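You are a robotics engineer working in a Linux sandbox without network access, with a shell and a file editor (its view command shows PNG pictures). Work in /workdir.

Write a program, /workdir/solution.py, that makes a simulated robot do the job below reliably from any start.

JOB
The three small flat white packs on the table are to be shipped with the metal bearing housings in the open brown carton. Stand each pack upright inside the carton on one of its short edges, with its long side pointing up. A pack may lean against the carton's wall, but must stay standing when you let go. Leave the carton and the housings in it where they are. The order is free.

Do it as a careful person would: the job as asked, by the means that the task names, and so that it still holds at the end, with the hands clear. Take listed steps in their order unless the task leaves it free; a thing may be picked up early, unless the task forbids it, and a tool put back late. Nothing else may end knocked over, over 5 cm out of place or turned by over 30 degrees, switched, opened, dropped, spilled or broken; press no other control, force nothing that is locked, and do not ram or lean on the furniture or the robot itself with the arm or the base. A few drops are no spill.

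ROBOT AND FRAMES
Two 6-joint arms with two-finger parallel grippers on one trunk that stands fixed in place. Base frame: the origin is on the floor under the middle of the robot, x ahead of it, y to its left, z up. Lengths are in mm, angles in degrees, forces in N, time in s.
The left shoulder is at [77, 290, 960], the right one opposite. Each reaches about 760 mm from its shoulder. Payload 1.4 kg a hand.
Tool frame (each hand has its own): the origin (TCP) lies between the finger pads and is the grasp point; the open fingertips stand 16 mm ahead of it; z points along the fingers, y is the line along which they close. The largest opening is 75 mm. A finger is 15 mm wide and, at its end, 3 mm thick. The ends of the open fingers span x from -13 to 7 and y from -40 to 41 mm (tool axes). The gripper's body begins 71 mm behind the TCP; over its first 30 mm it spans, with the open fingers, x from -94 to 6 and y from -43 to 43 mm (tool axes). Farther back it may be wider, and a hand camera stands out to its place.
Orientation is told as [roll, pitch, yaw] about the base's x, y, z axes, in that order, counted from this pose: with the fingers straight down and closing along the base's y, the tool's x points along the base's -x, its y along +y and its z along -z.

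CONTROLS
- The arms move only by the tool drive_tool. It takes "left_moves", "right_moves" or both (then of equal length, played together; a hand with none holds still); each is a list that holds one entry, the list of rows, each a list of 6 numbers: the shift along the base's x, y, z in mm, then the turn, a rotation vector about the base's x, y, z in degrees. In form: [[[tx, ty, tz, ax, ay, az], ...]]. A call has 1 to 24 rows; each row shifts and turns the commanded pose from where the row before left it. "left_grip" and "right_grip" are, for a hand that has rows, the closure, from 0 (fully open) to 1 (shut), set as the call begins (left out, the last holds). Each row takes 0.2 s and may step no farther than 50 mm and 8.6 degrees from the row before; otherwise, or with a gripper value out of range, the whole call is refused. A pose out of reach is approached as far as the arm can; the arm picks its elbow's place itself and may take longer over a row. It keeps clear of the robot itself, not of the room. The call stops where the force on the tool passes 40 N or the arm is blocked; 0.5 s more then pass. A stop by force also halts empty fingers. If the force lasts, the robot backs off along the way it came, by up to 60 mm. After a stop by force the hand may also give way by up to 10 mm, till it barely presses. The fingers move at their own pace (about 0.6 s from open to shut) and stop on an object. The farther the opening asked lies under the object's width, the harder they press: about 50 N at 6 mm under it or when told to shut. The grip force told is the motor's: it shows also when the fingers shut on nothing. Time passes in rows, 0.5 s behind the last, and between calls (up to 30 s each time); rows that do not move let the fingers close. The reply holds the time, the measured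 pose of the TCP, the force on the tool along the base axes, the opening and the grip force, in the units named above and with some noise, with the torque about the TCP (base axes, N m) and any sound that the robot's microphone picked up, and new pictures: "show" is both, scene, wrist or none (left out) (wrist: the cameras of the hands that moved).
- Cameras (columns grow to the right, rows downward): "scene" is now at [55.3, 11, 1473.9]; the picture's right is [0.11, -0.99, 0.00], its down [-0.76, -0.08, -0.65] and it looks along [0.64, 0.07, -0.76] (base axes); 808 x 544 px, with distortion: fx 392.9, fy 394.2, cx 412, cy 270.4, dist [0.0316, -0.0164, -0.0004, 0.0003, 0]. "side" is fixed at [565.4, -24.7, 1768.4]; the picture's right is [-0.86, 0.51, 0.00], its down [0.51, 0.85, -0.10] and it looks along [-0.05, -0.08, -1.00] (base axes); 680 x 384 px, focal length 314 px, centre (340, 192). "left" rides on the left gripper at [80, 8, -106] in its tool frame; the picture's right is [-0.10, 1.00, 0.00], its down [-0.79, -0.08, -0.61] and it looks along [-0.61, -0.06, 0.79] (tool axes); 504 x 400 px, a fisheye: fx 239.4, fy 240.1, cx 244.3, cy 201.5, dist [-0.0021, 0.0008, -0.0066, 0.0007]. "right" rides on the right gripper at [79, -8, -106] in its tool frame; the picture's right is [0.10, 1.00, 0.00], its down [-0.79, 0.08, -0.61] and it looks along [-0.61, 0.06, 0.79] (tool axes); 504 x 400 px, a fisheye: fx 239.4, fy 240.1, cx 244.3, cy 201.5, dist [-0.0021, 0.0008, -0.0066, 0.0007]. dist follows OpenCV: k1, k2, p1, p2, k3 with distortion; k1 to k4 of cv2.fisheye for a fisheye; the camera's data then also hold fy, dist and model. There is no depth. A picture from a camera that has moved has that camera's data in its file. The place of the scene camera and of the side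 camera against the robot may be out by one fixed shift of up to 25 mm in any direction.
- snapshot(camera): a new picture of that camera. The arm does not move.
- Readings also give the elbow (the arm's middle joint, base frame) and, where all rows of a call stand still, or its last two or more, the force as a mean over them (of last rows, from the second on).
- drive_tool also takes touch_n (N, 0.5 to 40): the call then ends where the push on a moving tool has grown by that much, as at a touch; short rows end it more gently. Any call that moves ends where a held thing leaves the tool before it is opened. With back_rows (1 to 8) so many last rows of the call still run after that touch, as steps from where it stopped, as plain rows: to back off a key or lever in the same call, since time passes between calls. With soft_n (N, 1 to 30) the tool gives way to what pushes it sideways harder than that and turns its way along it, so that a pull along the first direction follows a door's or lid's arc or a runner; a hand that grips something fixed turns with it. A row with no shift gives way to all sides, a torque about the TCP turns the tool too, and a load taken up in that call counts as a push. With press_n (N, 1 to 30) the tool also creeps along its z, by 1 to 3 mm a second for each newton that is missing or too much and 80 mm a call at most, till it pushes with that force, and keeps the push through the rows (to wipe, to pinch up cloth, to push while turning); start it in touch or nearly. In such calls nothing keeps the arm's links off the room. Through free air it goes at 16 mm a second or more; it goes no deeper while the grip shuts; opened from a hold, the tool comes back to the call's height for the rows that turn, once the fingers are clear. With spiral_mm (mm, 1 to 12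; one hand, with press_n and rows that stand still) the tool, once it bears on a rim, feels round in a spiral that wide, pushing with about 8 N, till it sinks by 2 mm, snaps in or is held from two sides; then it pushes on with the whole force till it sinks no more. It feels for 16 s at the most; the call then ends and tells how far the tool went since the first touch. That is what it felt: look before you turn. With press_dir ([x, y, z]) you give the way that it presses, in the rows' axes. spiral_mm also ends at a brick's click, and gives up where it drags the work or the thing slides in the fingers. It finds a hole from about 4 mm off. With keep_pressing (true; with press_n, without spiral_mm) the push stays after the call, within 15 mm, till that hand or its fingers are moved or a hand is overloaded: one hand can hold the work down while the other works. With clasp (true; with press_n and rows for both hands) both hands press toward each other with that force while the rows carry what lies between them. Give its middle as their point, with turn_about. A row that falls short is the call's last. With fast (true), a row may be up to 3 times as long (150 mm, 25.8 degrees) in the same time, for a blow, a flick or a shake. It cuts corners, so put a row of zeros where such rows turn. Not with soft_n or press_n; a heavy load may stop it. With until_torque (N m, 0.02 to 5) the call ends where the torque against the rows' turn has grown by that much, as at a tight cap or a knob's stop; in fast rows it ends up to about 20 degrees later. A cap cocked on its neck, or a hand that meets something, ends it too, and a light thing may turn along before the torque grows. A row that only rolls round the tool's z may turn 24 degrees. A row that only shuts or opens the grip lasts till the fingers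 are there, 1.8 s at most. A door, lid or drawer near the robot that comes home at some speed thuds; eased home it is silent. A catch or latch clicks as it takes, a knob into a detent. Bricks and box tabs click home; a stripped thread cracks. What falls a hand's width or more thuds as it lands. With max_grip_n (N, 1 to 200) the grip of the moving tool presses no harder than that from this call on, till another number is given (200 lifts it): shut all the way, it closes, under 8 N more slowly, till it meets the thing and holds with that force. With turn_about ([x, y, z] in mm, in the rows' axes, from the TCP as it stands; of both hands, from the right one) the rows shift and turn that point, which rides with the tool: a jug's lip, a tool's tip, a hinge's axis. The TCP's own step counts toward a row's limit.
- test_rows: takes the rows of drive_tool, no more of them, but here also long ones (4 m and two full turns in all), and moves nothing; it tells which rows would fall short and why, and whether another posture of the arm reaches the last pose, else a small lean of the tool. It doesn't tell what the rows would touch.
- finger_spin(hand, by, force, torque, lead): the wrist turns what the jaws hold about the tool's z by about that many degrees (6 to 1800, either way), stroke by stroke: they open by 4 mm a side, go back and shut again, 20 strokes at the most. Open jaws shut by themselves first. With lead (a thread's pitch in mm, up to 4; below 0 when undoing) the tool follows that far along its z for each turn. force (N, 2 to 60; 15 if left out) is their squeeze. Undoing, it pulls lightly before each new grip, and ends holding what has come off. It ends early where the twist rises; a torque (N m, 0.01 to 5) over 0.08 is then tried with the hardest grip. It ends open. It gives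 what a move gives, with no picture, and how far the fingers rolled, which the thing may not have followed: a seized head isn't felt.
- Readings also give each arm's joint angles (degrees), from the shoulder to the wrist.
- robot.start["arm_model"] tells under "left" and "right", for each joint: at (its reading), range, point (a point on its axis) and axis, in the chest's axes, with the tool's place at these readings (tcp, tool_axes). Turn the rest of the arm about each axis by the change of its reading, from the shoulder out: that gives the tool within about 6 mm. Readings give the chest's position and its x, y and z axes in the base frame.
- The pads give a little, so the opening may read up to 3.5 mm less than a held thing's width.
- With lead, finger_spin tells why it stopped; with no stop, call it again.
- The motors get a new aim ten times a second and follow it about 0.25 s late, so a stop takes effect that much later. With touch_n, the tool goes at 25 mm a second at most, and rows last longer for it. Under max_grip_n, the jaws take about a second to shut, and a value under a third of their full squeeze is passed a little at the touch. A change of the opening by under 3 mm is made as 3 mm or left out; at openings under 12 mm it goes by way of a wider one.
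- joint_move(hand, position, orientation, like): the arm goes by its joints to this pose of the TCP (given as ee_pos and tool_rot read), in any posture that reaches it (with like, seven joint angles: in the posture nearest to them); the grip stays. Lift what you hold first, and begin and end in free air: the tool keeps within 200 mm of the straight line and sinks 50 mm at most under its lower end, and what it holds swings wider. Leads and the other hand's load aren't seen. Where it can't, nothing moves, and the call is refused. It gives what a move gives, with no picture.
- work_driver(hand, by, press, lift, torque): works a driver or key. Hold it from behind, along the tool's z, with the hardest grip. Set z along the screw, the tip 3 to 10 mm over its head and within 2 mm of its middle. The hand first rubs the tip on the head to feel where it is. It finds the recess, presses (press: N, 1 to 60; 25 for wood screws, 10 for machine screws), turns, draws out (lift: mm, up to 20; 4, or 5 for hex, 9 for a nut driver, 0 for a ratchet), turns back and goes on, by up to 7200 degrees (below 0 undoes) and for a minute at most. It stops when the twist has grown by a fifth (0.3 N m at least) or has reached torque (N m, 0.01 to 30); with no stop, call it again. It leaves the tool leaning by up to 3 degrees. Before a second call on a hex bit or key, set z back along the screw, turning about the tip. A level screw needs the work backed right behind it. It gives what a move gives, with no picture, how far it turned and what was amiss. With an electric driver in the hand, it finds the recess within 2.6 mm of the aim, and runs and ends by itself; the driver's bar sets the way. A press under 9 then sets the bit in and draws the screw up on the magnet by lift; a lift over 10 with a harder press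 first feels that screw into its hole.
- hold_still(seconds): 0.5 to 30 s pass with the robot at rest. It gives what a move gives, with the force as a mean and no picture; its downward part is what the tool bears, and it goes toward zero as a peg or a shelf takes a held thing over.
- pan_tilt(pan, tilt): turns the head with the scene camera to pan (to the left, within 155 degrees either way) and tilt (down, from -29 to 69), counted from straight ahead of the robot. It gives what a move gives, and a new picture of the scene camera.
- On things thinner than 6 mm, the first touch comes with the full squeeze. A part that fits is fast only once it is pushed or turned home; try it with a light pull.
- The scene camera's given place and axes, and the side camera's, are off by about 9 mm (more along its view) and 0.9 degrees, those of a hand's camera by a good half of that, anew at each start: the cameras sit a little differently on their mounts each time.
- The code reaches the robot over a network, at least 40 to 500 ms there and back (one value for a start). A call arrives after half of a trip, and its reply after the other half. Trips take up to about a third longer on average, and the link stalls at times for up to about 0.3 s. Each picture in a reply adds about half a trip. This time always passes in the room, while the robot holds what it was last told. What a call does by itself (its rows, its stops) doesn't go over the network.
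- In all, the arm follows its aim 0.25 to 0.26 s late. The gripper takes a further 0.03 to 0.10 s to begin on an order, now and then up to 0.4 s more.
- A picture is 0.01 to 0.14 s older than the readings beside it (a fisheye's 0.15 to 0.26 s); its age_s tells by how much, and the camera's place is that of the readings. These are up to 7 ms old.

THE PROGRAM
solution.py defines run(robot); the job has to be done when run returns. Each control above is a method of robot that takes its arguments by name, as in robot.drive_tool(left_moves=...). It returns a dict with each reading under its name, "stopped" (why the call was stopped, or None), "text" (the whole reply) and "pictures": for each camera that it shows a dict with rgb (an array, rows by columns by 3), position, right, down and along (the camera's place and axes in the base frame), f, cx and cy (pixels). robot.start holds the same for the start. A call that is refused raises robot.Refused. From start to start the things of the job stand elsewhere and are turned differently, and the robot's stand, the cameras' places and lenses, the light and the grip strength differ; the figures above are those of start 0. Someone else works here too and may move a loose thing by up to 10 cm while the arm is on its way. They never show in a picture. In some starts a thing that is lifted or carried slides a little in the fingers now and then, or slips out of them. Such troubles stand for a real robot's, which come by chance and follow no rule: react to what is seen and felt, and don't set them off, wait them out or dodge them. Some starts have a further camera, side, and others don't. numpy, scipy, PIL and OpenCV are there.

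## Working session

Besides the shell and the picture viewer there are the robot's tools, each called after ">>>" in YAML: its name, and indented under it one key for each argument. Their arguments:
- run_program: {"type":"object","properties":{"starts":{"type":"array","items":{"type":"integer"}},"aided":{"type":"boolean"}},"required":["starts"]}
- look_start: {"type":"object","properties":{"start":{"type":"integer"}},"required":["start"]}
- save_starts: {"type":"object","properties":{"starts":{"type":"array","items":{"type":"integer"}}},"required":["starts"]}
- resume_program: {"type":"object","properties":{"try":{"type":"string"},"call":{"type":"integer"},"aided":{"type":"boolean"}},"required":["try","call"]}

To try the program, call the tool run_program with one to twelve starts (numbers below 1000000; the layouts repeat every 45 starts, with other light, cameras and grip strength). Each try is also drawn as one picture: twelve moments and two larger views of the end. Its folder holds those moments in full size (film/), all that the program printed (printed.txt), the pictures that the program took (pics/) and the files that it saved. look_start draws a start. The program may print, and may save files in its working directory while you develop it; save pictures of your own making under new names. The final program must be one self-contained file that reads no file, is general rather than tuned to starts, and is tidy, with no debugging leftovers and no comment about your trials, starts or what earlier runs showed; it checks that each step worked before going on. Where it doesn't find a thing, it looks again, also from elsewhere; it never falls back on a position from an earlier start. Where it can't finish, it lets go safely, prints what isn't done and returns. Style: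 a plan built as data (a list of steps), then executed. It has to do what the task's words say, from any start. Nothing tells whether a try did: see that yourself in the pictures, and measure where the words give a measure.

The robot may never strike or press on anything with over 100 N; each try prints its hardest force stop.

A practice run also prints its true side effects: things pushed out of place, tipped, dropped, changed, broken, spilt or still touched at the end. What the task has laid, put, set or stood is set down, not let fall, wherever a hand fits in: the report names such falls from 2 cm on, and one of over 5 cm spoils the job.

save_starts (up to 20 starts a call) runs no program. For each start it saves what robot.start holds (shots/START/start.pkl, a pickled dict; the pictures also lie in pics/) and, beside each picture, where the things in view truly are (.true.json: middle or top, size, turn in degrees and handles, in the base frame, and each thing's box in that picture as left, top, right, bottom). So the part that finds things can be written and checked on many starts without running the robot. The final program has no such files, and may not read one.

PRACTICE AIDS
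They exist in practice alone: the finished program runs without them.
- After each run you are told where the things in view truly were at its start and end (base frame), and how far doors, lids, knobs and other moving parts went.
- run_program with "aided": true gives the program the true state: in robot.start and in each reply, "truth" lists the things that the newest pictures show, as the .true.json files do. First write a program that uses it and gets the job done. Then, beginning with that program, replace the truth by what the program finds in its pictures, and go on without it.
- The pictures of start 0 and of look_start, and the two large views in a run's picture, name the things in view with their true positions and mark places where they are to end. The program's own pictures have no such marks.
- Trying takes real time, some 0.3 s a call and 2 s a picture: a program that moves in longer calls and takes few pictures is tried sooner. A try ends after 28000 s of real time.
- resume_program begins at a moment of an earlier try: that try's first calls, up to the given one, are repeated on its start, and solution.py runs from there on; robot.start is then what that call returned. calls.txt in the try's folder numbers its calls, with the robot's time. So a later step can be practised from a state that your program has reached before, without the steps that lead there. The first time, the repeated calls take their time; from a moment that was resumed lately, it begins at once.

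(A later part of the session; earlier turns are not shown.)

```bash
cd /workdir; cat lib/d_belief.py lib/e_arm.py lib/f_see.py lib/g_room.py
```

```text
# ----------------------------------------------------------------------------- what is known, and how well

WOBBLE = np.array([1.5, 1.5, 1.5, 0.3, 0.3, 0.3])
MID_POSTURE = np.array([25.0, 35.0, 70.0, 40.0, 90.0, 0.0])


class Belief:
    """A Kalman filter over the errors of both arms and their cameras and the places of things on the table."""

    def __init__(self):
        self.mean, self.cover, self.slots = np.zeros(0), np.zeros((0, 0)), {}

    def start(self, name, value, spread):
        if name not in self.slots:
            self.slots[name] = len(self.mean) + np.arange(len(spread))
            self.mean, self.cover = np.pad(self.mean, (0, len(spread))), np.pad(self.cover, (0, len(spread)))
        self.fade(name, 0.0, spread)
        self.mean[self.slots[name]] = value

    def fade(self, name, keep, spread):
        i = self.slots[name]
        self.mean[i] *= keep
        self.cover[i] *= keep
        self.cover[:, i] *= keep
        self.cover[i, i] += (1 - keep ** 2) * np.square(spread)

    def loosen(self, name, spread):
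        self.cover[self.slots[name], self.slots[name]] += np.square(spread)

    def of(self, name, state=None):
        return (self.mean if state is None else state)[self.slots[name]]

    def among(self, names):
        return np.concatenate([self.slots[name] for name in names])

    def doubt(self, pose_of, names):
        """A pose that follows from the state, with its covariance."""
        pose = pose_of(self.mean)
        slope = with_slope(lambda state: step_between(pose, pose_of(state)), self.mean, self.among(names))[1]
        return pose, slope @ self.cover @ slope.T

    def observe(self, miss, names, limit=np.inf):
        """Takes in residuals of unit noise, unless they would strain the state by more than `limit`."""
        state, firmness = self.mean, inv(self.cover)
        for _ in range(3):
            r, slope = with_slope(miss, state, self.among(names))
            cover = inv(firmness + slope.T @ slope)
            state = state - cover @ (slope.T @ r + firmness @ (state - self.mean))
        if (state - self.mean) @ firmness @ (state - self.mean) > limit:
            return False
        self.mean, self.cover = state, (cover + cover.T) / 2
        return True



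# ----------------------------------------------------------------------------- the arms and the head

STICTION = np.array([0.24, 0.5, 0.36, 0.34, 0.36, 0.3])   # degrees by which a joint stays behind its command


class Trouble(Exception):
    """A step did not go as it should."""


def row_share(step):
    """How many full rows a step takes."""
    return max(np.linalg.norm(step[:3]) / 48, np.linalg.norm(step[3:]) / 8.3)


class Arm:
    """Moves one hand. Poses are true ones, save for `read` and `aim`, which are in the motors' terms."""

    def __init__(self, robot, hand, belief):
        self.robot, self.hand, self.belief = robot, hand, belief
        self.take(robot.start)
        self.aim = self.read
        self.held = None                 # the held pack's pose in the tool's frame
        self.squeeze = 200.0             # the hardest that the fingers may press
        self.way_out = []                # poses that lead back into free air
        self.setbacks = []               # tool poses at which a step has failed
        self.oriented = self.knows_tips = False
        self.view = View(robot.start["pictures"][hand])
        self.lens = inv(self.read) @ self.view.pose
        self.errors = [(hand, name) for name in ("offsets", "gains", "wobble", "mount")]
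        for name, spread in zip(self.errors, ([2.5] * 6, [0.015] * 6, WOBBLE, [4, 4, 8, 0.5, 0.5, 0.5])):
            belief.start(name, 0.0, spread)

    def take(self, reply):
        self.read = shift(reply[self.hand + "_ee_pos"])
        self.read[:3, :3] = Rotation.from_euler("xyz", reply[self.hand + "_tool_rot"], degrees=True).as_matrix()
        self.read = self.read @ DOWN
        self.opening = reply[self.hand + "_gripper_width"]
        self.force = np.array(reply[self.hand + "_contact_force"])
        self.reply = reply

    def fail(self, how, pose=None):
        """Notes the pose as one to keep away from, and ends the step."""
        self.setbacks.append(self.tool() if pose is None else pose)
        raise Trouble(f"the {self.hand} hand {how}")

    def angles(self, pose):
        return joints(self.hand, pose)

    def joint_errors(self, q, state=None):
        offsets, gains = (self.belief.of(name, state) for name in self.errors[:2])
        return offsets + gains * (q - MID_POSTURE)

    def reach(self, poses):
        """By how many degrees the joints stay within their limits."""
        q = self.angles(poses)
        q = q - self.joint_errors(q) * (q[..., 2:3] > FOREARM_BEND + 1)
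        return np.minimum(q - LIMITS[0], LIMITS[1] - q).min(-1)

    def tool(self, state=None):
        """Where the tool truly is."""
        q = self.angles(self.read)
        told, true = tool_pose(self.hand, [q, q + self.joint_errors(q, state)])
        return stepped(true @ inv(told) @ self.read, self.belief.of(self.errors[2], state))

    def mount(self, state=None):
        """The camera's pose in the tool's frame."""
        return self.lens @ stepped(np.eye(4), self.belief.of(self.errors[3], state))

    def camera(self, state=None):
        return self.tool(state) @ self.mount(state)

    def angles_for(self, pose):
        """The joints' readings at which the tool is truly at a pose."""
        q = self.angles(stepped(pose, -self.belief.of(self.errors[2])))
        return q - self.joint_errors(q - self.joint_errors(q))

    def drive(self, aims, pace=1.0, rest=1, grip=None):
        """Leads the commanded pose through `aims`."""
        rows = []
        for aim in aims:
            step = step_between(self.aim, aim)
            count = max(1, math.ceil(row_share(step) / pace))
            rows += [(step / count).tolist()] * count
            self.aim = aim
        rows += [[0.0] * 6] * rest
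        options = {"max_grip_n": self.squeeze} | ({} if grip is None else {self.hand + "_grip": grip})
        for i in range(0, len(rows), 24):
            before = self.read
            try:
                reply = self.robot.drive_tool(**{self.hand + "_moves": [rows[i:i + 24]]}, **options)
            except self.robot.Refused as refusal:
                self.anchor()
                self.fail(f"was refused a move: {refusal}")
            self.take(reply)
            self.belief.fade(self.errors[2], math.exp(-row_share(step_between(before, self.read)) / 5), WOBBLE)
            cut_short = reply["stopped"] or "out of reach" in reply["text"]
            slipped = self.held is not None and ("left the tool" in reply["text"] or self.opening < PACK[1] - 8)
            if cut_short or slipped:
                self.anchor()
            if slipped:
                self.held = None
                raise Trouble("the pack slipped out of the fingers")
            if reply["stopped"]:
                self.fail(f"was stopped: {reply['stopped']}")
            if cut_short:
                return

    def anchor(self):
        """Sets the commanded pose to the present one."""
        self.aim = self.read
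        position, orientation, like = (self.reply[self.hand + key] for key in ("_ee_pos", "_tool_rot", "_joint angles"))
        with contextlib.suppress(self.robot.Refused):
            self.take(self.robot.joint_move(hand=self.hand, position=position, orientation=orientation, like=like))

    def glide(self, *poses, pace=0.5):
        """Goes straight through the poses, with each joint's command leading it by what it sticks."""
        q = self.angles(self.read)
        lead, aims = self.angles(self.aim) - q, []
        for goal in map(self.angles_for, poses):
            way = np.sign(goal - q) * (abs(goal - q) > 0.04)
            lead = np.where(way == 0, lead, way * np.clip(way * lead, STICTION, 3 * STICTION))
            aims.append(tool_pose(self.hand, goal + lead))
            q = goal
        self.drive(aims, pace)

    def swing(self, *poses):
        """Goes through the poses with all joints turning evenly in between."""
        aims, last, pace = [], self.aim, 1.0 if self.held is None else 0.7
        for goal in map(self.angles_for, poses):
            start = self.angles(last)
            way = tool_pose(self.hand, np.linspace(start, goal + STICTION * np.sign(goal - start), 120))
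            for pose, following in zip(way[:-1], way[1:]):
                if row_share(step_between(last, following)) > 0.98 * pace:
                    aims.append(pose)
                    last = pose
            last = way[-1]
            aims += [last, last]
        self.drive(aims, rest=0)

    def settle(self, pose, within=1.3, tries=3):
        """Corrects the tool's pose, and tells how far off it stays."""
        for _ in range(tries):
            step = step_between(self.tool(), pose)
            if max(np.linalg.norm(step[:3]), np.linalg.norm(step[3:])) < within:
                break
            self.glide(stepped(self.tool(), 0.85 * step))
        return distance(self.tool(), pose)

    def open_to(self, opening):
        self.held, self.squeeze = None, 200.0
        if abs(opening - self.opening) > 2:
            self.drive([], rest=4, grip=1 - opening / 75)

    def look(self):
        self.view = View(self.robot.snapshot(camera=self.hand)["pictures"][self.hand])
        self.view.pose = self.camera()
        hide_gripper(self.view, self.tool(), self.opening)
        return self.view


class Head:
    """The scene camera, with the error of its given pose."""

    def __init__(self, robot, belief):
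        self.robot, self.belief, self.errors, self.held = robot, belief, ["head"], None
        belief.start("head", 0.0, [15.0] * 3 + [0.8] * 3)
        self.told = View(robot.start["pictures"]["scene"]).pose

    def camera(self, state=None):
        return stepped(self.told, self.belief.of("head", state))

    def look(self, pan=None, tilt=None):
        reply = self.robot.snapshot(camera="scene") if pan is None else self.robot.pan_tilt(pan=pan, tilt=tilt)
        view = View(reply["pictures"]["scene"])
        self.told = view.pose
        view.pose = self.camera()
        return view

# ----------------------------------------------------------------------------- measuring with a hand's camera


def carton_pose(belief, state=None):
    return on_table(*belief.of("carton", state))


def pack_pose(belief, state=None):
    return on_table(*belief.of("pack", state), PACK[2] / 2)


def measure(arm, view, name, body_of, layers, edges, starts, least):
    """Fits a body's edges from each start, and takes the best fit into the belief if it is good enough."""
    def seen(state):
        return inv(arm.camera(state)) @ body_of(state)

    names = arm.errors + [name]
    doubt = arm.belief.doubt(seen, names)[1] + np.diag(np.square([0.5] * 3 + [0.1] * 3))
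    fit = max((fit_edges(view, layers, edges, inv(view.pose) @ start, doubt, reaches) for start, reaches in starts),
              key=lambda fit: fit.share)
    taken = fit.share >= least and arm.belief.observe(lambda state: fit.miss(seen(state)), names, 100)
    view.pose = arm.camera()
    return fit.share if taken else 0.0


def search(score_of, *grids):
    """The best values on a grid, refined on a finer one about them, and their score."""
    best = None
    for _ in range(2):
        values = np.array(np.meshgrid(*grids)).reshape(len(grids), -1)
        scores = score_of(*values)
        best = values[:, scores.argmax()]
        grids = [value + (grid[1] - grid[0]) * np.linspace(-2, 2, 5) / 3 for value, grid in zip(best, grids)]
    return best, scores.max()


def see_carton(arm, view, radius=0.0):
    """Measures the carton's outline, after a search of the given radius for it."""
    if arm.held is not None:
        view.hide(carry(arm.tool() @ arm.held, box_corners(PACK / 2)))
    carton = carton_pose(arm.belief)
    starts = [(carton_middle(carton), (6, 4, 3))]
    if radius:
        yaws = heading(carton) + np.linspace(-1, 1, 9) * radius / 4
        carton = search_carton(view, place(carton), radius, yaws)[1]
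        starts = [(carton_middle(carton), reaches) for reaches in ((14, 10, 6, 4, 3), (7, 7, 5, 4, 3))]
    return measure(arm, view, "carton", lambda state: carton_middle(carton_pose(arm.belief, state)),
                   view.carton_layers, carton_outline(view, carton, 5.0), starts, 0.7 if radius else 0.6)


def see_fingertips(arm):
    """Learns where the camera sits against the fingertips, from a picture with them shut and one with them open."""
    arm.open_to(15)
    behind = arm.look()
    arm.open_to(75)
    view = arm.look()
    found = [find_fingertip(view, behind, arm.tool(), arm.opening, side) for side in (1, -1)]
    if any(tip is None for tip in found):
        return False
    tips, pixels = map(np.array, zip(*found))
    return arm.belief.observe(lambda state: (view.pixels(carry(inv(arm.mount(state)), tips)) - pixels).ravel() / 0.8,
                              arm.errors[3:], 25)


def see_pack(arm, view, radius):
    """Measures the pack that is being worked on; it may have moved by up to `radius`, and be partly hidden."""
    def score_of(x, y, yaw):
        return edge_contrast(view, pack @ shift(vector(x, y, 0)) @ turn(Z, yaw), card_edges(8.0), 4.0)

    belief = arm.belief
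    pack = pack_pose(belief)
    cards = [card for card in find_cards(view) if distance(card, pack) < radius]
    if not cards:
        grid = np.arange(-1, 1.01, 1 / 12) * min(radius, 48)
        (x, y, yaw), score = search(score_of, grid, grid, range(-12, 13, 4))
        cards = [pack @ shift([x, y, 0]) @ turn(Z, yaw)] if score > 0.45 else [pack]
    card = min(cards, key=lambda card: distance(card, pack))
    yaw = heading(pack) + (heading(card) - heading(pack) + 90) % 180 - 90
    if distance(card, pack) > 5 or abs(yaw - heading(pack)) > 6:
        belief.start("pack", [*place(card)[:2], yaw], [20, 20, 10])
    belief.loosen("pack", [0.7, 0.7, 0.7])
    return measure(arm, view, "pack", lambda state: pack_pose(belief, state), view.card_layers, card_edges(),
                   [(pack_pose(belief), (7, 5, 3, 3))], 0.55)


PAD = shift(10 * Z)                      # where the pads pinch the pack, in the tool's frame
PINCH = np.array([-23.0, 0.0, 3.0])      # and in the pack's own frame, in which x runs on to its foot
HEEL, TOE = shift([35, 0, -8]), shift([35, 0, 8])


def held_at(swing, slide=(0, 0, 0)):
    """A held pack's pose in the tool's frame, with its foot swung that far off the tool's z, away from the camera."""
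    return PAD @ turn(Y, -90 - swing) @ shift(slide - PINCH)


def swing_of(held):
    return math.degrees(math.atan2(-held[0, 0], held[2, 0]))


def swung(held, degrees):
    """A held pack's pose in the tool's frame after it has turned between the pads, toward the camera."""
    return PAD @ turn(Y, degrees) @ inv(PAD) @ held


def brass_match(view, packs):
    """How well, from -1 to 1, the picture's yellow matches the two brass parts in a pack's blister."""
    soft = np.log(cv2.GaussianBlur(view.rgb, (0, 0), 0.7) + 8)
    x, y = np.mgrid[-31:32:2, -12:13:4].reshape(2, -1)
    want = np.clip(1.15 - np.hypot((abs(x) - 13.5) / 10, y / 7.8), 0, 0.3)
    seen = sample(soft[..., :2].mean(2) - soft[..., 2], view.project(carry(packs, vector(x, y, -2))))
    return unit(seen - seen.mean(-1, keepdims=True)) @ unit(want - want.mean())


def see_held(arm, view):
    """The pose in the tool's frame of a pack that hangs with its blister toward the camera, or None."""
    def score_of(swing, along, aside, across):
        packs = arm.tool() @ held_at(swing, vector(along, aside, across))
        surprise = ((swing - swing_of(arm.held)) / 200) ** 2 + (across / 8) ** 2
        return brass_match(view, packs) + 0.25 * edge_contrast(view, packs, edges) - surprise

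    edges = card_edges(5.0)
    edges = edges[:, edges[2, :, 0] >= 0]
    (swing, *slide), score = search(score_of, range(-46, 25, 3), range(-9, 21, 2), (-3, 0, 3), (-1.5, 0, 1.5))
    return held_at(swing, slide) if score > 0.6 else None


def wall_frame(carton, wall, along):
    """A place at the inner foot of one of the four walls; x points into the carton."""
    depth = np.where(wall % 2, CARTON[1], CARTON[0]) / 2 - WALL
    return carton @ turn(Z, 90 * wall) @ shift(vector(-depth, along, FLOOR - TABLE))


def standing_pose(carton, slot, out=4.0):
    """A pack on its short edge, with its top that far off a wall. Its foot is in the narrow gap along the wall."""
    foot = np.minimum(out, 4.0)
    lean = np.degrees(np.arcsin((out - foot) / PACK[0]))
    return wall_frame(carton, slot.wall, slot.along) @ shift(vector(foot + PACK[2], 0, 0)) @ turn(Y, 90 + lean) @ inv(TOE)


def see_standing(view, carton, slot):
    """How far along the wall a pack stands from its slot and how far its top is off the wall, or None."""
    def score_of(aside, out, twist):
        packs = standing_pose(carton, slot, out) @ turn(X, twist) @ shift(vector(0, aside, 0))
        return edge_contrast(view, packs, edges)

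    edges = box_outline(PACK / 2, place(inv(standing_pose(carton, slot, 12)) @ view.pose), 3.0)
    edges = edges[:, edges[0, :, 0] < -10]
    (aside, out, _), score = search(score_of, range(-26, 27, 2), range(-6, 45, 2), (-6, 0, 6))
    return (aside, out) if score > 0.8 else None


# ----------------------------------------------------------------------------- room for the hand

Block = collections.namedtuple("Block", "pose half rounding shell", defaults=(0.0, 0.0))


@functools.lru_cache
def hand_spheres(opening):
    """Centres and radii of spheres that cover the edges of the fingers, the gripper, its camera and the wrist."""
    corners = finger_points(opening, 1)
    edges = {(0, 4): 17, (1, 5): 14, (2, 7): 6, (3, 9): 9, (7, 8): 3, (9, 10): 2, (5, 9): 7, (6, 10): 7, (1, 3): 2}
    finger = np.concatenate([np.linspace(corners[a], corners[b], count) for (a, b), count in edges.items()])
    parts = [(finger, 0), (finger * [1, -1, 1], 0), (np.linspace((-94, -43, -64), (-94, 43, -64), 5), 0),
             (np.array(list(itertools.product((-94, -44, 6), (-43, 0, 43), (-76, -101)))), 0),
             (np.linspace((-44, 0, -100), (-44, 0, -170), 4), 35), (np.linspace((0, 0, -116), (70, 0, -116), 5), 12),
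             (np.array([(84, -6, -115), (84, 6, -115)]), 16), (np.array([(-44, 0, -205), (-44, 0, -240)]), 42)]
    return np.concatenate([p for p, _ in parts]), np.concatenate([np.full(len(p), float(r)) for p, r in parts])


def gap(poses, points, block):
    """Distance from a block of points that ride on the poses. A block may be rounded, or a shell with no top."""
    x, y, z = np.moveaxis(abs(carry(inv(block.pose) @ poses, points)) - block.half, -1, 0)
    flat = np.hypot(np.maximum(x, 0), np.maximum(y, 0)) + np.minimum(np.maximum(x, y), 0) - block.rounding
    if block.shell:
        flat = abs(flat + block.shell / 2) - block.shell / 2
    return np.hypot(np.maximum(flat, 0), np.maximum(z, 0)) + np.minimum(np.maximum(flat, z), 0)


def room(tools, opening, blocks):
    """The least distance between the hand and the blocks, for each tool pose."""
    centres, radii = hand_spheres(round(opening))
    return np.min([(gap(tools, centres, block) - radii).min(-1) for block in blocks], axis=0)


PACK_POINTS = np.array(list(itertools.product(np.linspace(-1, 1, 7), (-1, 0, 1), (-1, 1)))) * PACK / 2


def pack_room(packs, blocks):
    return np.min([gap(packs, PACK_POINTS, block).min(-1) for block in blocks], axis=0)


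def pack_block(pack):
    return Block(pack, PACK / 2)


def carton_block(carton, shell=0.0):
    return Block(carton_middle(carton), CARTON / 2, 0.0, shell)


TABLE_BLOCK = Block(shift([0, 0, TABLE / 2]), np.array([2000, 2000, TABLE / 2]))
TRUNK = [Block(shift(800 * Z), np.array([170, 560, 72])), Block(shift(1100 * Z), 400 * Z, 60),
         *(Block(shift(shoulder(hand)), 80 * Z, 75) for hand in SIDE)]


class Choices(types.SimpleNamespace):
    """Candidates for a move: one array for each of its measures."""

    def __getitem__(self, which):
        return Choices(**{name: values[which] for name, values in vars(self).items()})

    def __len__(self):
        return len(next(iter(vars(self).values())))

    def times(self, **ranges):
        """Each candidate with every combination of further measures."""
        which, *grids = np.meshgrid(np.arange(len(self)), *ranges.values(), indexing="ij")
        return Choices(**{**vars(self[which.ravel()]), **{name: grid.ravel() for name, grid in zip(ranges, grids)}})

    def cheapest_of(self, group, count=1):
        """The cheapest few in each group."""
        order = np.lexsort((self.cost, group))
        return self[order[np.arange(len(order)) - np.searchsorted(group[order], group[order]) < count]]

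    def in_order(self):
        return [types.SimpleNamespace(**vars(self[i])) for i in np.argsort(self.cost)]

    def cheapest(self):
        return self[[self.cost.argmin()]].in_order()[0] if len(self) else None


def choices(**ranges):
    return Choices(cost=np.zeros(1)).times(**ranges)
```

```bash
cd /workdir; cat lib/h_plan.py
```

```text
# ----------------------------------------------------------------------------- choosing the moves

FINGERTIP = shift([7, 0, 16])
LET_GO = 59.0                            # the opening at which a pack is let go in the carton
SWAY = 10.0                              # degrees by which a pack leans off the wall while its foot slides down it
OVER_RIM = RIM - FLOOR + 17
LEAST_TILT = 26.0                        # a pack that is gripped with less tilt cannot be turned upright at once
SPOTS = shift([(0, 0, 8), (20, 0, 8), (-20, 0, 8), (0, 12, 8), (0, -12, 8)])   # where a pack may be pressed on
ALL = np.s_[:]


def put(tool, part, target):
    """The tool, shifted so that a part that it carries lies at the target."""
    return shift(place(target) - place(tool @ part)) @ tool


def sift(options, arm, way, *needs):
    """Keeps the options whose way is in reach and meets each need: stages, opening, blocks and least room.

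    Ways near the joints' limits cost more, and so do ways through poses at which a step has failed."""
    way = np.array(way)
    spare = arm.reach(way).min(0)
    keep = spare > 3.5
    for stages, opening, blocks, least in needs:
        keep[keep] = room(way[stages][:, keep], opening, blocks).min(0) > least
    near = keep & (way[..., 0, 3].min(0) < 400)
    keep[near] = room(way[:, near], 75, TRUNK).min(0) > 18
    options, way = options[keep], way[:, keep]
    options.cost = options.cost + np.maximum(14 - spare[keep], 0) ** 2 / 16
    for pose in arm.setbacks:
        apart = np.maximum(distance(way, pose), distance(way @ arm.lens, pose @ arm.lens)).min(0)
        options.cost = options.cost + 8 * np.maximum(1 - apart / 80, 0)
    return options


def grip_way(pack, o):
    """From hovering to the grip across the pack's width, near one end."""
    tool = pack @ turn(Z, o.end) @ shift(PINCH) @ turn(X, o.lean) @ turn(Y, -o.tilt) @ DOWN @ inv(PAD)
    return [shift(up * Z) @ tool @ shift(-back * Z) for up, back in ((50, 45), (18, 40), (10, 18), (0, 0))]


def grips(options, arm, pack_of, blocks, tilts, leans=(0,)):
    """The options with a grip added. The more the tool is tilted, the less the pack has to swing later."""
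    o = options.times(end=(0, 180), tilt=tilts, lean=leans)
    o.cost = o.cost + np.where(o.tilt < LEAST_TILT, 24 - o.tilt / 6, ((44 - o.tilt) / 8) ** 2) + abs(o.lean) / 2
    way = grip_way(pack_of(o), o)
    return sift(o, arm, way + [shift(30 * Z) @ way[-1]], (np.s_[:1], 75, blocks, 16), (np.s_[1:], 75, blocks, 7))


def plan_grip(arm, pack, blocks):
    return grips(choices(), arm, lambda o: pack, blocks, np.arange(0, 49, 4), (-4, 0, 4)).cheapest()


def drag_way(arm, pack, move, o):
    """From hovering to the shut fingers' tips on the pack, along the move and up again."""
    tool = turn(Z, bearing(arm.hand, pack) + o.aside) @ turn(Y, -o.tilt) @ turn(Z, o.roll) @ DOWN
    return [put(tool, FINGERTIP, shift(share * move + up * Z) @ pack @ SPOTS[o.spot])
            for share, up in ((0, 45), (0, 0), (0.25, 0), (0.5, 0), (0.75, 0), (1, 0), (1, 45))]


def presses(arm, pack, blocks):
    """The ways in which an arm can set its fingertips on a pack."""
    o = choices(aside=range(-45, 46, 15), tilt=range(4, 56, 3), roll=range(-105, 106, 15), spot=range(len(SPOTS)))
    o.cost = (o.tilt / 20) ** 2 + abs(o.roll) / 60 + abs(o.aside) / 30 + 3 * (o.spot > 0)
    o = sift(o, arm, drag_way(arm, pack, 0 * X, o)[:2], (np.s_[1:], 0, [TABLE_BLOCK], 14.5))
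    clear = room(drag_way(arm, pack, 0 * X, o)[1], 0, blocks)
    o.cost = o.cost + np.maximum(18 - clear, 0)
    o = o[clear > 7]
    return o.cheapest_of(o.aside * 100 + o.tilt, 4)


def plan_drag(arm, pressers, pack, blocks, table):
    """A move that draws the pack to where the arm can grip it, and a way for an arm to press on it meanwhile."""
    def move_of(o):
        return place(turn(Z, o.toward) @ shift(vector(o.length, 0, 0)))

    o = choices(length=np.arange(20, 361, 20), toward=np.arange(0, 360, 15))
    o.cost = 7 + o.length / 30
    sweep = np.array([shift(share * move_of(o)) @ pack for share in np.linspace(0.1, 1, 10)])
    least = min(pack_room(pack, blocks), 14)
    o = o[(pack_room(sweep, blocks).min(0) > least - 1) & (table.margin(sweep[-1]) > min(table.margin(pack), 45) - 1)]
    o = grips(o, arm, lambda o: shift(move_of(o)) @ pack, blocks, (8, 28, 36, 44))
    starts = [(presser, presses(presser, pack, blocks)) for presser in pressers]
    for target in o.cheapest_of(o.length * 360 + o.toward).in_order()[:25]:
        for presser, press in starts:
            press = sift(press, presser, drag_way(presser, pack, move_of(target), press)[2:], (ALL, 0, blocks, 12))
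            if len(press):
                return types.SimpleNamespace(cost=target.cost, move=move_of(target), grip=target, arm=presser,
                                             press=press.cheapest())
    return None


def plan_handover(giver, tilt, taker, blocks, table):
    """A place on the table at which one arm can lay a pack down and an arm can grip it well."""
    def pack_of(o):
        return on_table(o.x, o.y, o.yaw, PACK[2] / 2)

    o = choices(x=np.arange(280, 700, 30), y=np.arange(-600, 601, 30), yaw=np.arange(0, 360, 15))
    o = o[table.margin(pack_of(o)) > 60]
    o = o[pack_room(pack_of(o), blocks) > 25]
    o = sift(o, giver, grip_way(pack_of(o), types.SimpleNamespace(end=0, lean=0, tilt=tilt)), (ALL, 75, blocks, 16))
    o.cost = o.cost + np.maximum(100 - table.margin(pack_of(o)), 0) / 20
    best = grips(o, taker, pack_of, blocks, (28, 36, 44)).cheapest()
    return best and types.SimpleNamespace(cost=best.cost, pack=pack_of(best))


def lay_way(held, pack, tilt):
    """From hovering to laying a held pack at a pose. One that hangs steeply is turned flat about its heel."""
    rest = swing_of(held) + tilt - 90
    tool = pack @ inv(swung(held, rest))
    way = [put(tool, swung(held, share * rest) @ HEEL, pack @ HEEL) for share in (0, 0.33, 0.67, 1)]
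    return [shift(35 * Z) @ way[0]] + way


def pivot_way(carton, held, swing, o):
    """Leads the pack's foot against the outside of a wall, till the pack has turned to `swing` between the pads.

    The foot rises a little all the while, so that the wall never pushes along the pack."""
    frame = wall_frame(carton, o.wall, o.along) @ shift([-WALL, 0, RIM - FLOOR]) @ turn(X, o.tip)
    way = []
    for share, clear, depth in ((0, 28, 20), (0, 10, 42), (0, 0, 42), (0.25, 0, 36), (0.5, 0, 31), (0.75, 0, 27),
                                (1, 0, 25), (1, 14, 20), (1, 22, -20)):
        tilt = (1 - share) * o.tilt + share * (o.extra - swing)
        part = swung(held, share * (swing_of(held) - swing)) @ TOE
        way.append(put(frame @ turn(Y, -tilt) @ DOWN, part, frame @ shift([-clear, 0, -depth])))
    return way


def plan_pivot(arm, carton, held, swing, blocks, table):
    o = choices(wall=range(4), along=np.arange(-72, 73, 24), tip=np.arange(-48, 49, 12), tilt=np.arange(-24, 61, 8),
                extra=(0, 12, 24))
    rise = swing_of(held) + o.tilt
    o.cost = (np.maximum(rise - 40, 0) / 10) ** 2 + (o.tip / 24) ** 2 + o.extra / 10 + abs(o.along) / 72
    o = o[((o.wall % 2 == 1) | (abs(o.along) < 30)) & (rise < 78) & (rise >= o.extra) & (o.extra - swing < 62)]
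    o = o[arm.reach(pivot_way(carton, held, swing, o)[-1]) > 3.5]
    way = pivot_way(carton, held, swing, o)
    o.cost = o.cost + abs(arm.angles(way[0])[..., 5]) / 60 + 4 * (table.margin(way[0] @ held) < 20)
    others = blocks + [TABLE_BLOCK]
    o = sift(o, arm, way, (np.s_[::2], 50, [carton_block(carton)], 7), (np.s_[::4], 50, others, 20))
    return o[pack_room(np.array(pivot_way(carton, held, swing, o))[:2] @ held, others).min(0) > 12].cheapest()


def slot_swing(o):
    """The swing at which the pack ends leaning off the wall by `rest` while the tool leans toward it by `lean`."""
    return -o.lean - o.rest


def slot_pose(arm, carton, o, held, off, up, sway=0):
    """The tool, with the pack's heel `off` from the wall and its lowest corner `up` over the floor."""
    up = np.maximum(up, o.drop)
    frame, tip, rise = wall_frame(carton, o.wall, o.along), np.radians(o.tip), up - o.drop
    outward = np.cross(unit(place(frame) - shoulder(arm.hand)), Z)
    tool = turn(outward, o.arch * rise / (OVER_RIM - o.drop)) @ frame @ turn(X, o.tip) @ turn(Y, sway - o.lean) @ DOWN
    side = -PACK[1] / 2 * np.sign(tip) * (1 - np.cos(tip)) - o.slope * rise * np.tan(tip)
    return put(tool, held @ HEEL, frame @ shift(vector(off, side, up + PACK[1] / 2 * abs(np.sin(tip)))))


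def slot_way(arm, carton, o, held):
    """Over the rim, down with the foot along the wall into the gap beside the housings, upright, to the floor, out.

    The way out starts straight up, so that a pack which was held on a corner settles back on its edge."""
    sway = np.maximum(SWAY - o.rest, 0)
    off = np.maximum(5.5 - o.rest / 4 - o.drop / 4, 0)
    stages = ((o.inward, OVER_RIM, sway), (0.7 * o.inward, 100, sway), (0.4 * o.inward, 75, sway), (3, 52, sway),
              (o.drop / 9 - 4, 34, sway), (o.drop / 12 - 3, 9, sway), (off, 9, 0), (off, 0, 0))
    way = [slot_pose(arm, carton, o, held, *stage) for stage in stages]
    frame = wall_frame(carton, o.wall, o.along)
    return way + [frame @ shift(vector(-22 * np.tan(np.radians(o.lean)), o.tip / 4, 22)) @ inv(frame) @ way[-1]]


def walls_of(carton):
    return [Block(carton_middle(carton), CARTON / 2 + [20, 20, 0], 0.0, WALL + 20)]


def find_slots(arm, carton):
    """For each place along the walls, the gentlest way for the arm to stand a pack there."""
    def way_of(o):
        return np.array(slot_way(arm, carton, o, held_at(slot_swing(o))))

    walls = walls_of(carton)
    o = choices(wall=range(4), along=np.arange(-72, 73, 6), tip=np.arange(-30, 31, 6), lean=np.arange(-4, 37, 2),
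                rest=(3, 7, 11, 16, 21), drop=(0, 9, 16, 26, 35))
    o.cost = (o.tip / 10) ** 2 + ((o.lean - 6) / 12) ** 2 + ((o.rest - 3) / 4) ** 2 + (o.drop / 7) ** 2
    o.cost = o.cost + (abs(o.tip) > 26) * (4 + o.drop / 2)
    o = o[((o.wall % 2 == 1) | (abs(o.along) < 40)) & (slot_swing(o) < 0)].times(arch=(0,), slope=(0,), inward=(0,))
    o = o[arm.reach(slot_pose(arm, carton, o, held_at(slot_swing(o)), 0, o.drop)) > 3.5]
    o = o.cheapest_of(o.wall * 1000 + o.along, 800)
    o = sift(o, arm, way_of(o)[5:], (np.s_[2:3], LET_GO, walls, 2), (np.s_[:1], 50, walls, 0))
    o = o.cheapest_of(o.wall * 1000 + o.along, 20).times(arch=(0, 10, 20, 30, 40), slope=(0, 0.5, 1), inward=(14, 28))
    o.cost = o.cost + o.arch / 40 + o.inward / 100
    o = o[arm.reach(way_of(o)).min(0) > 3.5]
    o = o.cheapest_of(o.wall * 1000 + o.along, 60)
    way = way_of(o)
    clear = np.minimum(room(way[1:5], 50, walls).min(0) + 2, pack_room(way[:3] @ held_at(slot_swing(o)), walls).min(0))
    o.cost = o.cost + np.maximum(10 - clear, 0) / 4 + 3 * np.maximum(4 - clear, 0)
    o = o[clear > 2]
    return o.cheapest_of(o.wall * 1000 + o.along).times(hand=(arm.hand,))


def slot_gap(slots, housings):
    """The width of the free floor along the wall at each slot, as far as the housings have been seen."""
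    width = np.full(len(slots), 20.0)
    frames = inv(wall_frame(np.eye(4), slots.wall, slots.along))
    for x, y in housings:
        corners = carry(frames, box_corners(HOUSING / 2) + [x, y, 0])
        beside = (corners[..., 1].min(-1) < PACK[1] / 2 + 2) & (corners[..., 1].max(-1) > -PACK[1] / 2 - 2)
        width = np.where(beside, np.minimum(width, corners[..., 0].min(-1)), width)
    return width


def slots_fit(arms, carton, slots, packs):
    """Which slots stay open beside each of the standing packs."""
    held = held_at(slot_swing(slots))
    ways = np.array([slot_way(arms[hand], carton, slots, held) for hand in SIDE])
    way = np.where((slots.hand == "left")[:, None, None], *ways)
    carried = np.concatenate([way[[3, 7]] @ held, [standing_pose(carton, slots)]])
    return np.array([(room(way[7], LET_GO, [pack_block(pack)]) > 7) & (room(way[3], 50, [pack_block(pack)]) > 7)
                     & (pack_room(carried, [pack_block(pack)]).min(0) > 8) for pack in packs], bool).reshape(len(packs), len(slots))


def assign(slots, fits, orders):
    """The best of the orders, with a slot for each of its packs.

    An order lists, for each pack, what it costs either hand to get hold of it."""
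    best = (np.inf, None, [])
    for name, costs in orders.items():
        picks = np.ix_(*[np.arange(len(slots))] * len(costs))
        total = sum((slots.cost + (1.2 - 0.1 * n) * np.where(slots.hand == "left", *cost))[i]
                    for n, (cost, i) in enumerate(zip(costs, picks)))
        total = total + sum(300.0 * ~fits[i, j] for i, j in itertools.combinations(picks, 2))
        if total.size and total.min() < best[0]:
            best = (total.min(), name, [slots[[i]].cheapest() for i in np.unravel_index(total.argmin(), total.shape)])
    return best[1:]


def push_way(carton, slot, o):
    """Leads the shut fingers' tips down behind a pack that leans inward, toward the wall, and out again."""
    frame, behind = wall_frame(carton, slot.wall, slot.along), slot.out + PACK[2] + 14
    tool = frame @ turn(X, o.tip) @ turn(Y, -o.lean) @ DOWN
    return [put(tool, FINGERTIP, frame @ shift([off, 0, up])) for off, up in
            ((behind, OVER_RIM + 15), (behind, 85), (behind, 54), (behind - 12, 56), (PACK[2] + 6, 60), (34, 85))]


def plan_push(arm, carton, slot):
    o = choices(tip=np.arange(-36, 37, 6), lean=np.arange(-8, 37, 4))
    o.cost = (o.tip / 20) ** 2 + (o.lean / 20) ** 2
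    return sift(o, arm, push_way(carton, slot, o), (ALL, 0, walls_of(carton), 2)).cheapest()


def plan_view(arm, carton, points, blocks, away_from=(), facing=Z):
    """A tool pose well above the things from which the camera sees most of the points, from near."""
    middle = shift([*np.mean(points, axis=0)[:2], TABLE])
    o = choices(out=np.arange(-210, 91, 30), aside=(-100, -50, 0, 50, 100), up=(250, 290, 330, 370),
                tilt=range(0, 49, 12), lean=(-16, 0, 16), roll=(-90, -45, 0, 45, 90))
    frame = middle @ turn(Z, bearing(arm.hand, middle))
    o.tool = put(frame @ turn(Y, -o.tilt) @ turn(X, o.lean) @ turn(Z, o.roll) @ DOWN, arm.mount(),
                 frame @ shift(vector(o.out, o.aside, o.up)))
    o.cost = o.up / 100 + abs(o.roll) / 180 + abs(o.lean) / 32 + np.hypot(o.out, o.aside) / 200
    o = o[o.tool[:, 2, 3] > RIM + 45]
    o = sift(o, arm, [o.tool], (ALL, 75, blocks, 45))
    if arm.held is not None:
        o = o[pack_room(o.tool @ arm.held, blocks) > 35]
    if not len(o):
        raise Trouble(f"the {arm.hand} hand's camera cannot get near enough")
    cameras = o.tool @ arm.mount()
    sight = unit(np.mean(points, axis=0) - place(cameras))
    o.cost = o.cost - 20 * shows(arm.view, cameras, carton, points).mean(-1) - 10 * np.minimum(-sight @ facing, 0.4)
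    o.cost = o.cost + 20 * np.maximum(0.85 - (sight * cameras[:, :3, 2]).sum(-1), 0)
    for pose in away_from:
        o.cost = o.cost + np.maximum(70 - distance(o.tool, pose), 0) / 5
    return o.cheapest().tool


def lifted(arm, pose):
    """Joint angles for a pose and for poses above it, with the arm more or less drawn in."""
    o = choices(up=(0, 45, 90, 140, 200), back=(0, -45, 50, 110))
    poses = shift(carry(turn(Z, bearing(arm.hand, pose)), vector(-o.back, 0, o.up))) @ pose
    return np.vstack([arm.angles(pose), np.clip(arm.angles(poses[1:]), LIMITS[0] + 12, LIMITS[1] - 12)])


def plan_travel(arm, goal, blocks, table):
    """Poses on the way to a goal in free air.

    The arm lifts at either end, as far as it takes to keep well clear, and carries a pack over the table if it can."""
    def leg(a, b):
        way = tool_pose(arm.hand, np.linspace(a, b, 2 + int(abs(b - a).max() / 2.5)))
        clear = np.minimum(room(way, arm.opening, blocks), room(way, arm.opening, TRUNK) + 6)
        astray = 0
        if arm.held is not None:
            clear = np.minimum(clear, pack_room(way @ arm.held, blocks))
            astray = 3 * np.mean(table.margin(way @ arm.held) < 20)
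        tightness = np.maximum(36 - np.minimum(clear[1:], clear[:-1]), 0) ** 3 / 400
        return abs(b - a).max() * (1 + astray + tightness.mean()), clear

    firsts, lasts = lifted(arm, arm.tool()), lifted(arm, goal)
    ups, downs = [leg(firsts[0], q) for q in firsts], [leg(q, lasts[0]) for q in lasts]
    least = min(14, ups[0][1][0] - 3, downs[0][1][0] - 3)
    best = (np.inf, None)
    for i, j in sorted(np.ndindex(len(ups), len(downs)), key=lambda pair: ups[pair[0]][0] + downs[pair[1]][0]):
        if ups[i][0] + downs[j][0] + abs(firsts[i] - lasts[j]).max() < best[0]:
            costs, clear = zip(ups[i], leg(firsts[i], lasts[j]), downs[j])
            if sum(costs) < best[0] and np.concatenate(clear).min() > least:
                best = (sum(costs), [tool_pose(arm.hand, q) for q, n in ((firsts[i], i), (lasts[j], j)) if n])
    if best[1] is None:
        raise Trouble(f"there is no clear way for the {arm.hand} arm")
    return best[1] + [goal]
```

```bash
cd /workdir; cat lib/i_job.py
```

```text
# ----------------------------------------------------------------------------- the steps of the job

PACKS = 3
LIGHT_GRIP, FIRM_GRIP = 5.0, 9.0         # N; in the light one a pack can turn between the pads
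UPRIGHT = 13.0                           # the farthest that an upright pack's top is off the wall
HOME = {hand: shift([260, 450 * side, 1000]) @ DOWN for hand, side in SIDE.items()}


class Job:
    """What is known of the table, and the steps that work on it. A step raises Trouble unless it has worked."""

    def __init__(self, robot):
        self.belief = Belief()
        self.head = Head(robot, self.belief)
        self.arms = {hand: Arm(robot, hand, self.belief) for hand in SIDE}
        self.lying = {}                  # poses of the packs on the table, by number
        self.standing = []               # the slots in which packs have been stood
        self.housings = []
        self.mistakes = []               # what looked like a pack from afar, and not from near
        self.rolls = []
        self.table = None

    @property
    def carton(self):
        return carton_pose(self.belief)

    def beside_carton(self, *but):
        packs = [pack_block(pack) for number, pack in self.lying.items() if number not in but]
        return packs + [Block(on_table(*middle, 0, 24), 24 * Z, radius) for middle, radius in self.rolls]

    def blocks(self, *but):
        return self.beside_carton(*but) + ([] if self.table is None else [carton_block(self.carton)])

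    def loaded(self):
        """The arm that holds a pack, if any."""
        return next((arm for arm in self.arms.values() if arm.held is not None), None)

    def upright(self):
        return sum(slot.checked for slot in self.standing)

    def hide_carton(self, view):
        view.hide(carry(carton_middle(self.carton), filled(box_corners(CARTON / 2))), 2)

    # ---- moving about

    def travel(self, arm, goal):
        for _ in range(2):
            arm.way_out = []
            arm.swing(*plan_travel(arm, goal, self.blocks() + [TABLE_BLOCK], self.table))
            if distance(arm.tool(), goal) < 20:
                arm.settle(goal, within=6)
                return
            arm.anchor()
        arm.fail("did not get where it should", goal)

    def back_out(self, arm):
        way, arm.way_out = arm.way_out, []
        if way:
            arm.glide(*way)

    def park(self, arm):
        self.back_out(arm)
        if arm.held is None and distance(arm.tool(), HOME[arm.hand]) > 60:
            self.travel(arm, HOME[arm.hand])

    def make_way(self, arm):
        self.park(self.arms[OTHER[arm.hand]])

    # ---- looking

    def missing(self):
        """How many packs are neither standing, nor held, nor surely seen on the table."""
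        known = [slot for slot in self.standing if slot.found] + [p for p in self.lying.values() if not self.doubts(p)]
        return PACKS - len(known) - bool(self.loaded())

    def note_packs(self, view):
        """Adds the packs that a picture shows on the table, and keeps the likeliest."""
        self.hide_carton(view)
        cards, wanted = list(self.lying.values()), self.missing() + sum(not self.doubts(p) for p in self.lying.values())
        for card in find_cards(view):
            if within_reach(place(card)) and all(distance(card, other) > 45 for other in cards):
                cards.append(card)
        self.lying = dict(enumerate(sorted(cards, key=self.doubts)[:wanted]))

    def survey(self):
        """Finds the carton, the packs and what else is on the table, with the head turned several ways if need be."""
        for arm in self.arms.values():
            self.park(arm)
        if self.loaded():
            self.belief.loosen("carton", [30, 30, 8])
            self.measure_carton(self.loaded(), 110)
            return
        self.lying, view = {}, None
        for gaze in ((), (0, 55), (-25, 52), (25, 52), (0, 42)):
            picture = self.head.look(*gaze)
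            if self.place_carton(picture):
                view = picture
                self.note_packs(view)
                if not self.missing():
                    break
        if view is None:
            raise Trouble("the carton is not to be seen")
        self.rolls = find_rolls(view)
        if not self.standing:
            self.table = Table(view, self.footprints())

    def footprints(self):
        blocks = self.beside_carton() + [carton_block(self.carton)]
        return np.vstack([carry(block.pose, box_corners(block.half + block.rounding / 2)) for block in blocks])

    def search_table(self):
        """Looks around the carton with the hands' cameras for packs that the head has not seen."""
        for x, y in ((130, 90), (130, -90), (-60, 220), (-60, -220)):
            if not self.missing() or self.loaded():
                return
            points = place(self.carton) + vector(*np.mgrid[x - 60:x + 61:30, y - 90:y + 91:30].reshape(2, -1), PACK[2])
            arm = self.arms["left" if points[:, 1].mean() > 0 else "right"]
            self.make_way(arm)
            arm.open_to(75)
            self.travel(arm, plan_view(arm, self.carton, points, self.blocks()))
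            self.note_packs(arm.look())

    def doubts(self, card):
        """How many reasons there are to think that a white patch is no pack."""
        return sum(distance(card, other) < 35 for other in self.mistakes) + (distance(card, self.carton) > 450)

    def place_carton(self, view):
        if "carton" in self.belief.slots and see_carton(self.head, view):
            return True
        carton = find_carton(view)
        if carton is None:
            return False
        known = heading(self.carton) if "carton" in self.belief.slots else 0.0
        self.belief.start("carton", [*place(carton)[:2], known + (heading(carton) - known + 90) % 180 - 90], [30, 30, 5])
        see_carton(self.head, view, 14)
        return True

    def measure_carton(self, arm, radius):
        """Measures the carton from two places, and returns the poses from which it has looked."""
        outline = carry(carton_middle(self.carton), filled(box_corners(CARTON / 2)[1::2], 3))
        seen, tried = 0, []
        while seen < 2 and len(tried) < 5:
            tried.append(plan_view(arm, self.carton, outline, [carton_block(shift(25 * Z) @ self.carton)], tried))
            self.travel(arm, tried[-1])
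            seen += see_carton(arm, arm.look(), 25 if seen else radius) > 0
        if not seen:
            raise Trouble(f"the {arm.hand} hand's camera does not find the carton")
        return tried

    def orient(self, arm):
        """Learns from the carton how far the arm is from its readings, and where the housings lie."""
        if arm.oriented:
            return
        self.make_way(arm)
        arm.knows_tips = see_fingertips(arm)
        tried = self.measure_carton(arm, 70)
        arm.oriented = True
        floor = carry(self.carton, vector(*np.mgrid[-95:96:19, -55:56:22].reshape(2, -1), PLATE))
        for middle in find_housings(self.look_into_carton(arm, floor, tried), self.carton):
            if all(np.linalg.norm(middle - other) > 20 for other in self.housings):
                self.housings.append(middle)

    def look_into_carton(self, arm, points, away_from=(), facing=Z):
        self.travel(arm, plan_view(arm, self.carton, points, self.blocks(), away_from, facing))
        view = arm.look()
        self.sight_carton(arm, view)
        return view

    def sight_carton(self, arm, view):
        """Measures the carton, searching farther and farther for it, and tells whether it is seen."""
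        if see_carton(arm, view) or see_carton(arm, view, 20):
            return True
        self.belief.loosen("carton", [15, 15, 4])
        return see_carton(arm, view, 50) > 0

    def sight_pack(self, arm, number, radius):
        """Measures a lying pack from the hand's camera; it has to be within `radius` of where it is expected."""
        view = arm.look()
        self.hide_carton(view)
        if not see_pack(arm, view, radius):
            self.mistakes.append(self.lying[number])
            arm.fail("does not see the pack where it was")
        self.lying[number] = pack_pose(self.belief)
        return self.lying[number]

    def approach(self, arm, number, hover):
        """Goes to a pose over a pack, and measures the pack and, if need be, the fingertips."""
        self.travel(arm, hover)
        self.belief.start("pack", [*place(self.lying[number])[:2], heading(self.lying[number])], [12, 12, 6])
        pack = self.sight_pack(arm, number, 110)
        arm.knows_tips = arm.knows_tips or see_fingertips(arm)
        return pack

    def sight_held(self, arm):
        """Measures the carton and, if it hangs in view, the pack in the fingers."""
        view = arm.look()
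        if swing_of(arm.held) < 20:
            held = see_held(arm, view)
            if held is None:
                raise Trouble("the pack does not hang in the fingers as it should")
            arm.held = held
        if not self.sight_carton(arm, view):
            arm.fail("does not see the carton where it was")

    def line_up(self, arm, pose_of):
        """Goes to a pose that depends on where the carton and the held pack are, and measures both from there."""
        for _ in range(3):
            self.travel(arm, pose_of())
            self.sight_held(arm)
            if distance(arm.tool(), pose_of()) < 12:
                return
        arm.fail("cannot line up with the carton")

    def sight_standing(self, arm, slot):
        """Measures a pack in the carton, from up to three places."""
        arm.open_to(75)
        arm.look()
        tried, slot.found = [], False
        while len(tried) < 3:
            pack = standing_pose(self.carton, slot)
            view = self.look_into_carton(arm, carry(pack, box_corners([15, 30, 8]) + [-20, 0, 0]), tried, pack[:3, 2])
            seen = see_standing(view, self.carton, slot)
            if seen:
                slot.along, slot.out, slot.found = slot.along + seen[0], seen[1], True
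                return
            tried.append(arm.tool())
        raise Trouble("no pack is seen standing where it was put")

    # ---- handling

    def drag(self, taker, number):
        """Draws a pack over the table to where an arm can grip it."""
        plan = plan_drag(taker, self.pressers(taker), self.lying[number], self.blocks(number), self.table)
        if not plan:
            raise Trouble("there is no way to draw the pack nearer")
        arm = plan.arm
        self.make_way(arm)
        arm.open_to(75)
        goal = place(self.lying[number]) + plan.move
        expected = self.lying[number]
        pack = self.approach(arm, number, drag_way(arm, expected, plan.move, plan.press)[0])
        if distance(pack, expected) > 30:
            raise Trouble("the pack has been moved")
        arm.open_to(0)
        way = drag_way(arm, pack, goal - place(pack), plan.press)
        arm.way_out = [way[0]]
        for up in (22, 3):
            arm.glide(shift(up * Z) @ way[1])
            arm.settle(shift(up * Z) @ way[1], 2)
        pressing = shift(-min(11 + 2 * len(arm.setbacks), 17) * Z) @ way[1:-1]
        arm.glide(pressing[0], pace=0.1)
        start, arm.way_out = arm.tool(), [way[-1]]
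        arm.glide(*pressing[1:], pace=0.14)
        self.lying[number] = shift((place(arm.tool()) - place(start)) * [1, 1, 0]) @ pack
        self.back_out(arm)
        arm.open_to(75)
        self.belief.start("pack", [*place(self.lying[number])[:2], heading(pack)], [12, 12, 6])
        self.sight_pack(arm, number, 45)

    def pressers(self, taker):
        return taker, self.arms[OTHER[taker.hand]]

    def grip(self, arm, number):
        """Takes a pack across its width, near one end, and lifts it."""
        self.make_way(arm)
        arm.open_to(75)
        for attempt in range(4):
            plan = plan_grip(arm, self.lying[number], self.blocks(number))
            if not plan:
                raise Trouble("there is no way to grip the pack")
            hover = grip_way(self.lying[number], plan)[0]
            if attempt and row_share(step_between(arm.tool(), hover)) < 1.0:
                break
            self.approach(arm, number, hover)
        arm.way_out = [hover]
        for stage in (1, 2):
            pose = grip_way(self.lying[number], plan)[stage]
            arm.glide(pose)
            arm.settle(pose, 3)
            self.sight_pack(arm, number, 20)
        pack = self.lying[number]
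        pose = grip_way(pack, plan)[-1]
        arm.glide(shift(1.5 * Z) @ pose, pace=0.25)
        if arm.settle(pose) > 5:
            arm.fail("does not get down to the pack", pose)
        arm.squeeze = LIGHT_GRIP
        arm.drive([], rest=8, grip=1)
        if abs(arm.opening - PACK[1]) > 4:
            arm.open_to(75)
            arm.fail("missed the pack")
        held = inv(arm.tool()) @ pack @ turn(Z, plan.end)
        arm.held, arm.squeeze = put(held_at(swing_of(held)), np.eye(4), shift(place(held) * [1, 0, 1])), FIRM_GRIP
        del self.lying[number]
        arm.way_out = [shift(30 * Z) @ pose]
        self.back_out(arm)

    def lay_down(self, arm, taker, number):
        """Lays the held pack on the table where an arm can grip it well."""
        tilt = min(90 - swing_of(arm.held), 48)
        plan = plan_handover(arm, tilt, taker, self.blocks(), self.table)
        if not plan:
            raise Trouble("there is no place to lay the pack down")
        way = lay_way(arm.held, plan.pack, tilt)
        self.travel(arm, way[0])
        arm.way_out, arm.squeeze = way[:1], LIGHT_GRIP
        arm.glide(*way[1:], pace=0.25)
        if arm.settle(way[-1], 2) > 10:
            arm.fail("cannot get the pack down to the table")
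        arm.open_to(75)
        self.lying[number] = plan.pack
        arm.way_out = grip_way(plan.pack, types.SimpleNamespace(end=0, lean=0, tilt=tilt))[2::-1]
        self.back_out(arm)

    def pivot(self, arm, swing):
        """Turns the held pack between the pads, against the carton's outside, till it hangs as the slot needs."""
        aim = swing - 4
        for _ in range(3):
            if swing_of(arm.held) < swing + 3:
                return
            plan = plan_pivot(arm, self.carton, arm.held, aim, self.beside_carton(), self.table)
            if not plan:
                raise Trouble("there is no place to turn the pack upright")
            self.line_up(arm, lambda: pivot_way(self.carton, arm.held, aim, plan)[-1])
            way = pivot_way(self.carton, arm.held, aim, plan)
            self.travel(arm, way[0])
            arm.way_out, arm.squeeze = way[-2:], LIGHT_GRIP
            for poses in (way[1:3], way[3:5], way[5:7]):
                arm.glide(*poses, pace=0.4)
                arm.settle(poses[-1], 3)
            arm.held, arm.squeeze = swung(arm.held, swing_of(arm.held) - aim), FIRM_GRIP
            self.back_out(arm)
            self.sight_held(arm)
        arm.fail("cannot turn the pack between its pads")

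    def lower(self, arm, slot):
        """Lets the pack down along the wall into the gap beside the housings, and lets go once it is down."""
        self.line_up(arm, lambda: slot_way(arm, self.carton, slot, arm.held)[0])
        if swing_of(arm.held) > slot_swing(slot) + 5:
            raise Trouble("the pack has turned in the fingers")
        way = slot_way(arm, self.carton, slot, arm.held)
        arm.settle(way[0], 3)
        arm.way_out = way[2::-1]
        arm.glide(*way[1:4], pace=0.4)
        if arm.settle(way[3], 2) > 7:
            arm.fail("is held up on its way into the carton")
        see_carton(arm, arm.look())
        arm.held, arm.squeeze = swung(arm.held, min(swing_of(arm.held) - slot_swing(slot), 0)), LIGHT_GRIP
        way = slot_way(arm, self.carton, slot, arm.held)
        arm.way_out = way[3::-1]
        for pose, tries, leeway in zip(way[4:8], (2, 2, 2, 1), (6, 6, 6, 10)):
            arm.glide(pose, pace=0.2)
            arm.settle(pose, 1.5, tries)
            if place(arm.tool())[2] - place(pose)[2] > leeway:
                arm.fail("cannot get the pack down to the carton's floor")
        arm.open_to(LET_GO)
        slot.out, slot.found, slot.checked = 4.0, True, False
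        self.standing.append(slot)
        arm.way_out = [way[1], way[0]]
        arm.glide(way[8], pace=0.15)
        self.back_out(arm)

    def push_upright(self, arm, slot):
        """Pushes the top of a pack that leans inward back toward the wall."""
        plan = plan_push(arm, self.carton, slot)
        if not plan:
            raise Trouble("there is no way to push the pack upright")
        self.travel(arm, push_way(self.carton, slot, plan)[0])
        see_carton(arm, arm.look())
        arm.open_to(0)
        way = push_way(self.carton, slot, plan)
        arm.way_out = [way[5], way[0]]
        for pose in way[1:5]:
            arm.glide(pose, pace=0.25)
            arm.settle(pose, 2, 2)
        self.back_out(arm)

    def check(self, slot):
        """Makes sure that a pack stands upright in its slot."""
        arm, slot.checked = self.arms[slot.hand], False
        self.make_way(arm)
        self.sight_standing(arm, slot)
        for _ in range(2):
            if slot.out > UPRIGHT:
                self.push_upright(arm, slot)
                self.sight_standing(arm, slot)
        if slot.out > UPRIGHT:
            raise Trouble("the pack does not stay upright")
        slot.checked = True

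    def confirm_slot(self, slot):
        if not slots_fit(self.arms, self.carton, choices(**{name: [value] for name, value in vars(slot).items()
                                                             if name != "cost"}), self.standing_poses()).all():
            raise Trouble("a pack stands too near the place that was meant for the next one")

    def standing_poses(self):
        return [standing_pose(self.carton, slot, slot.out) for slot in self.standing]
```

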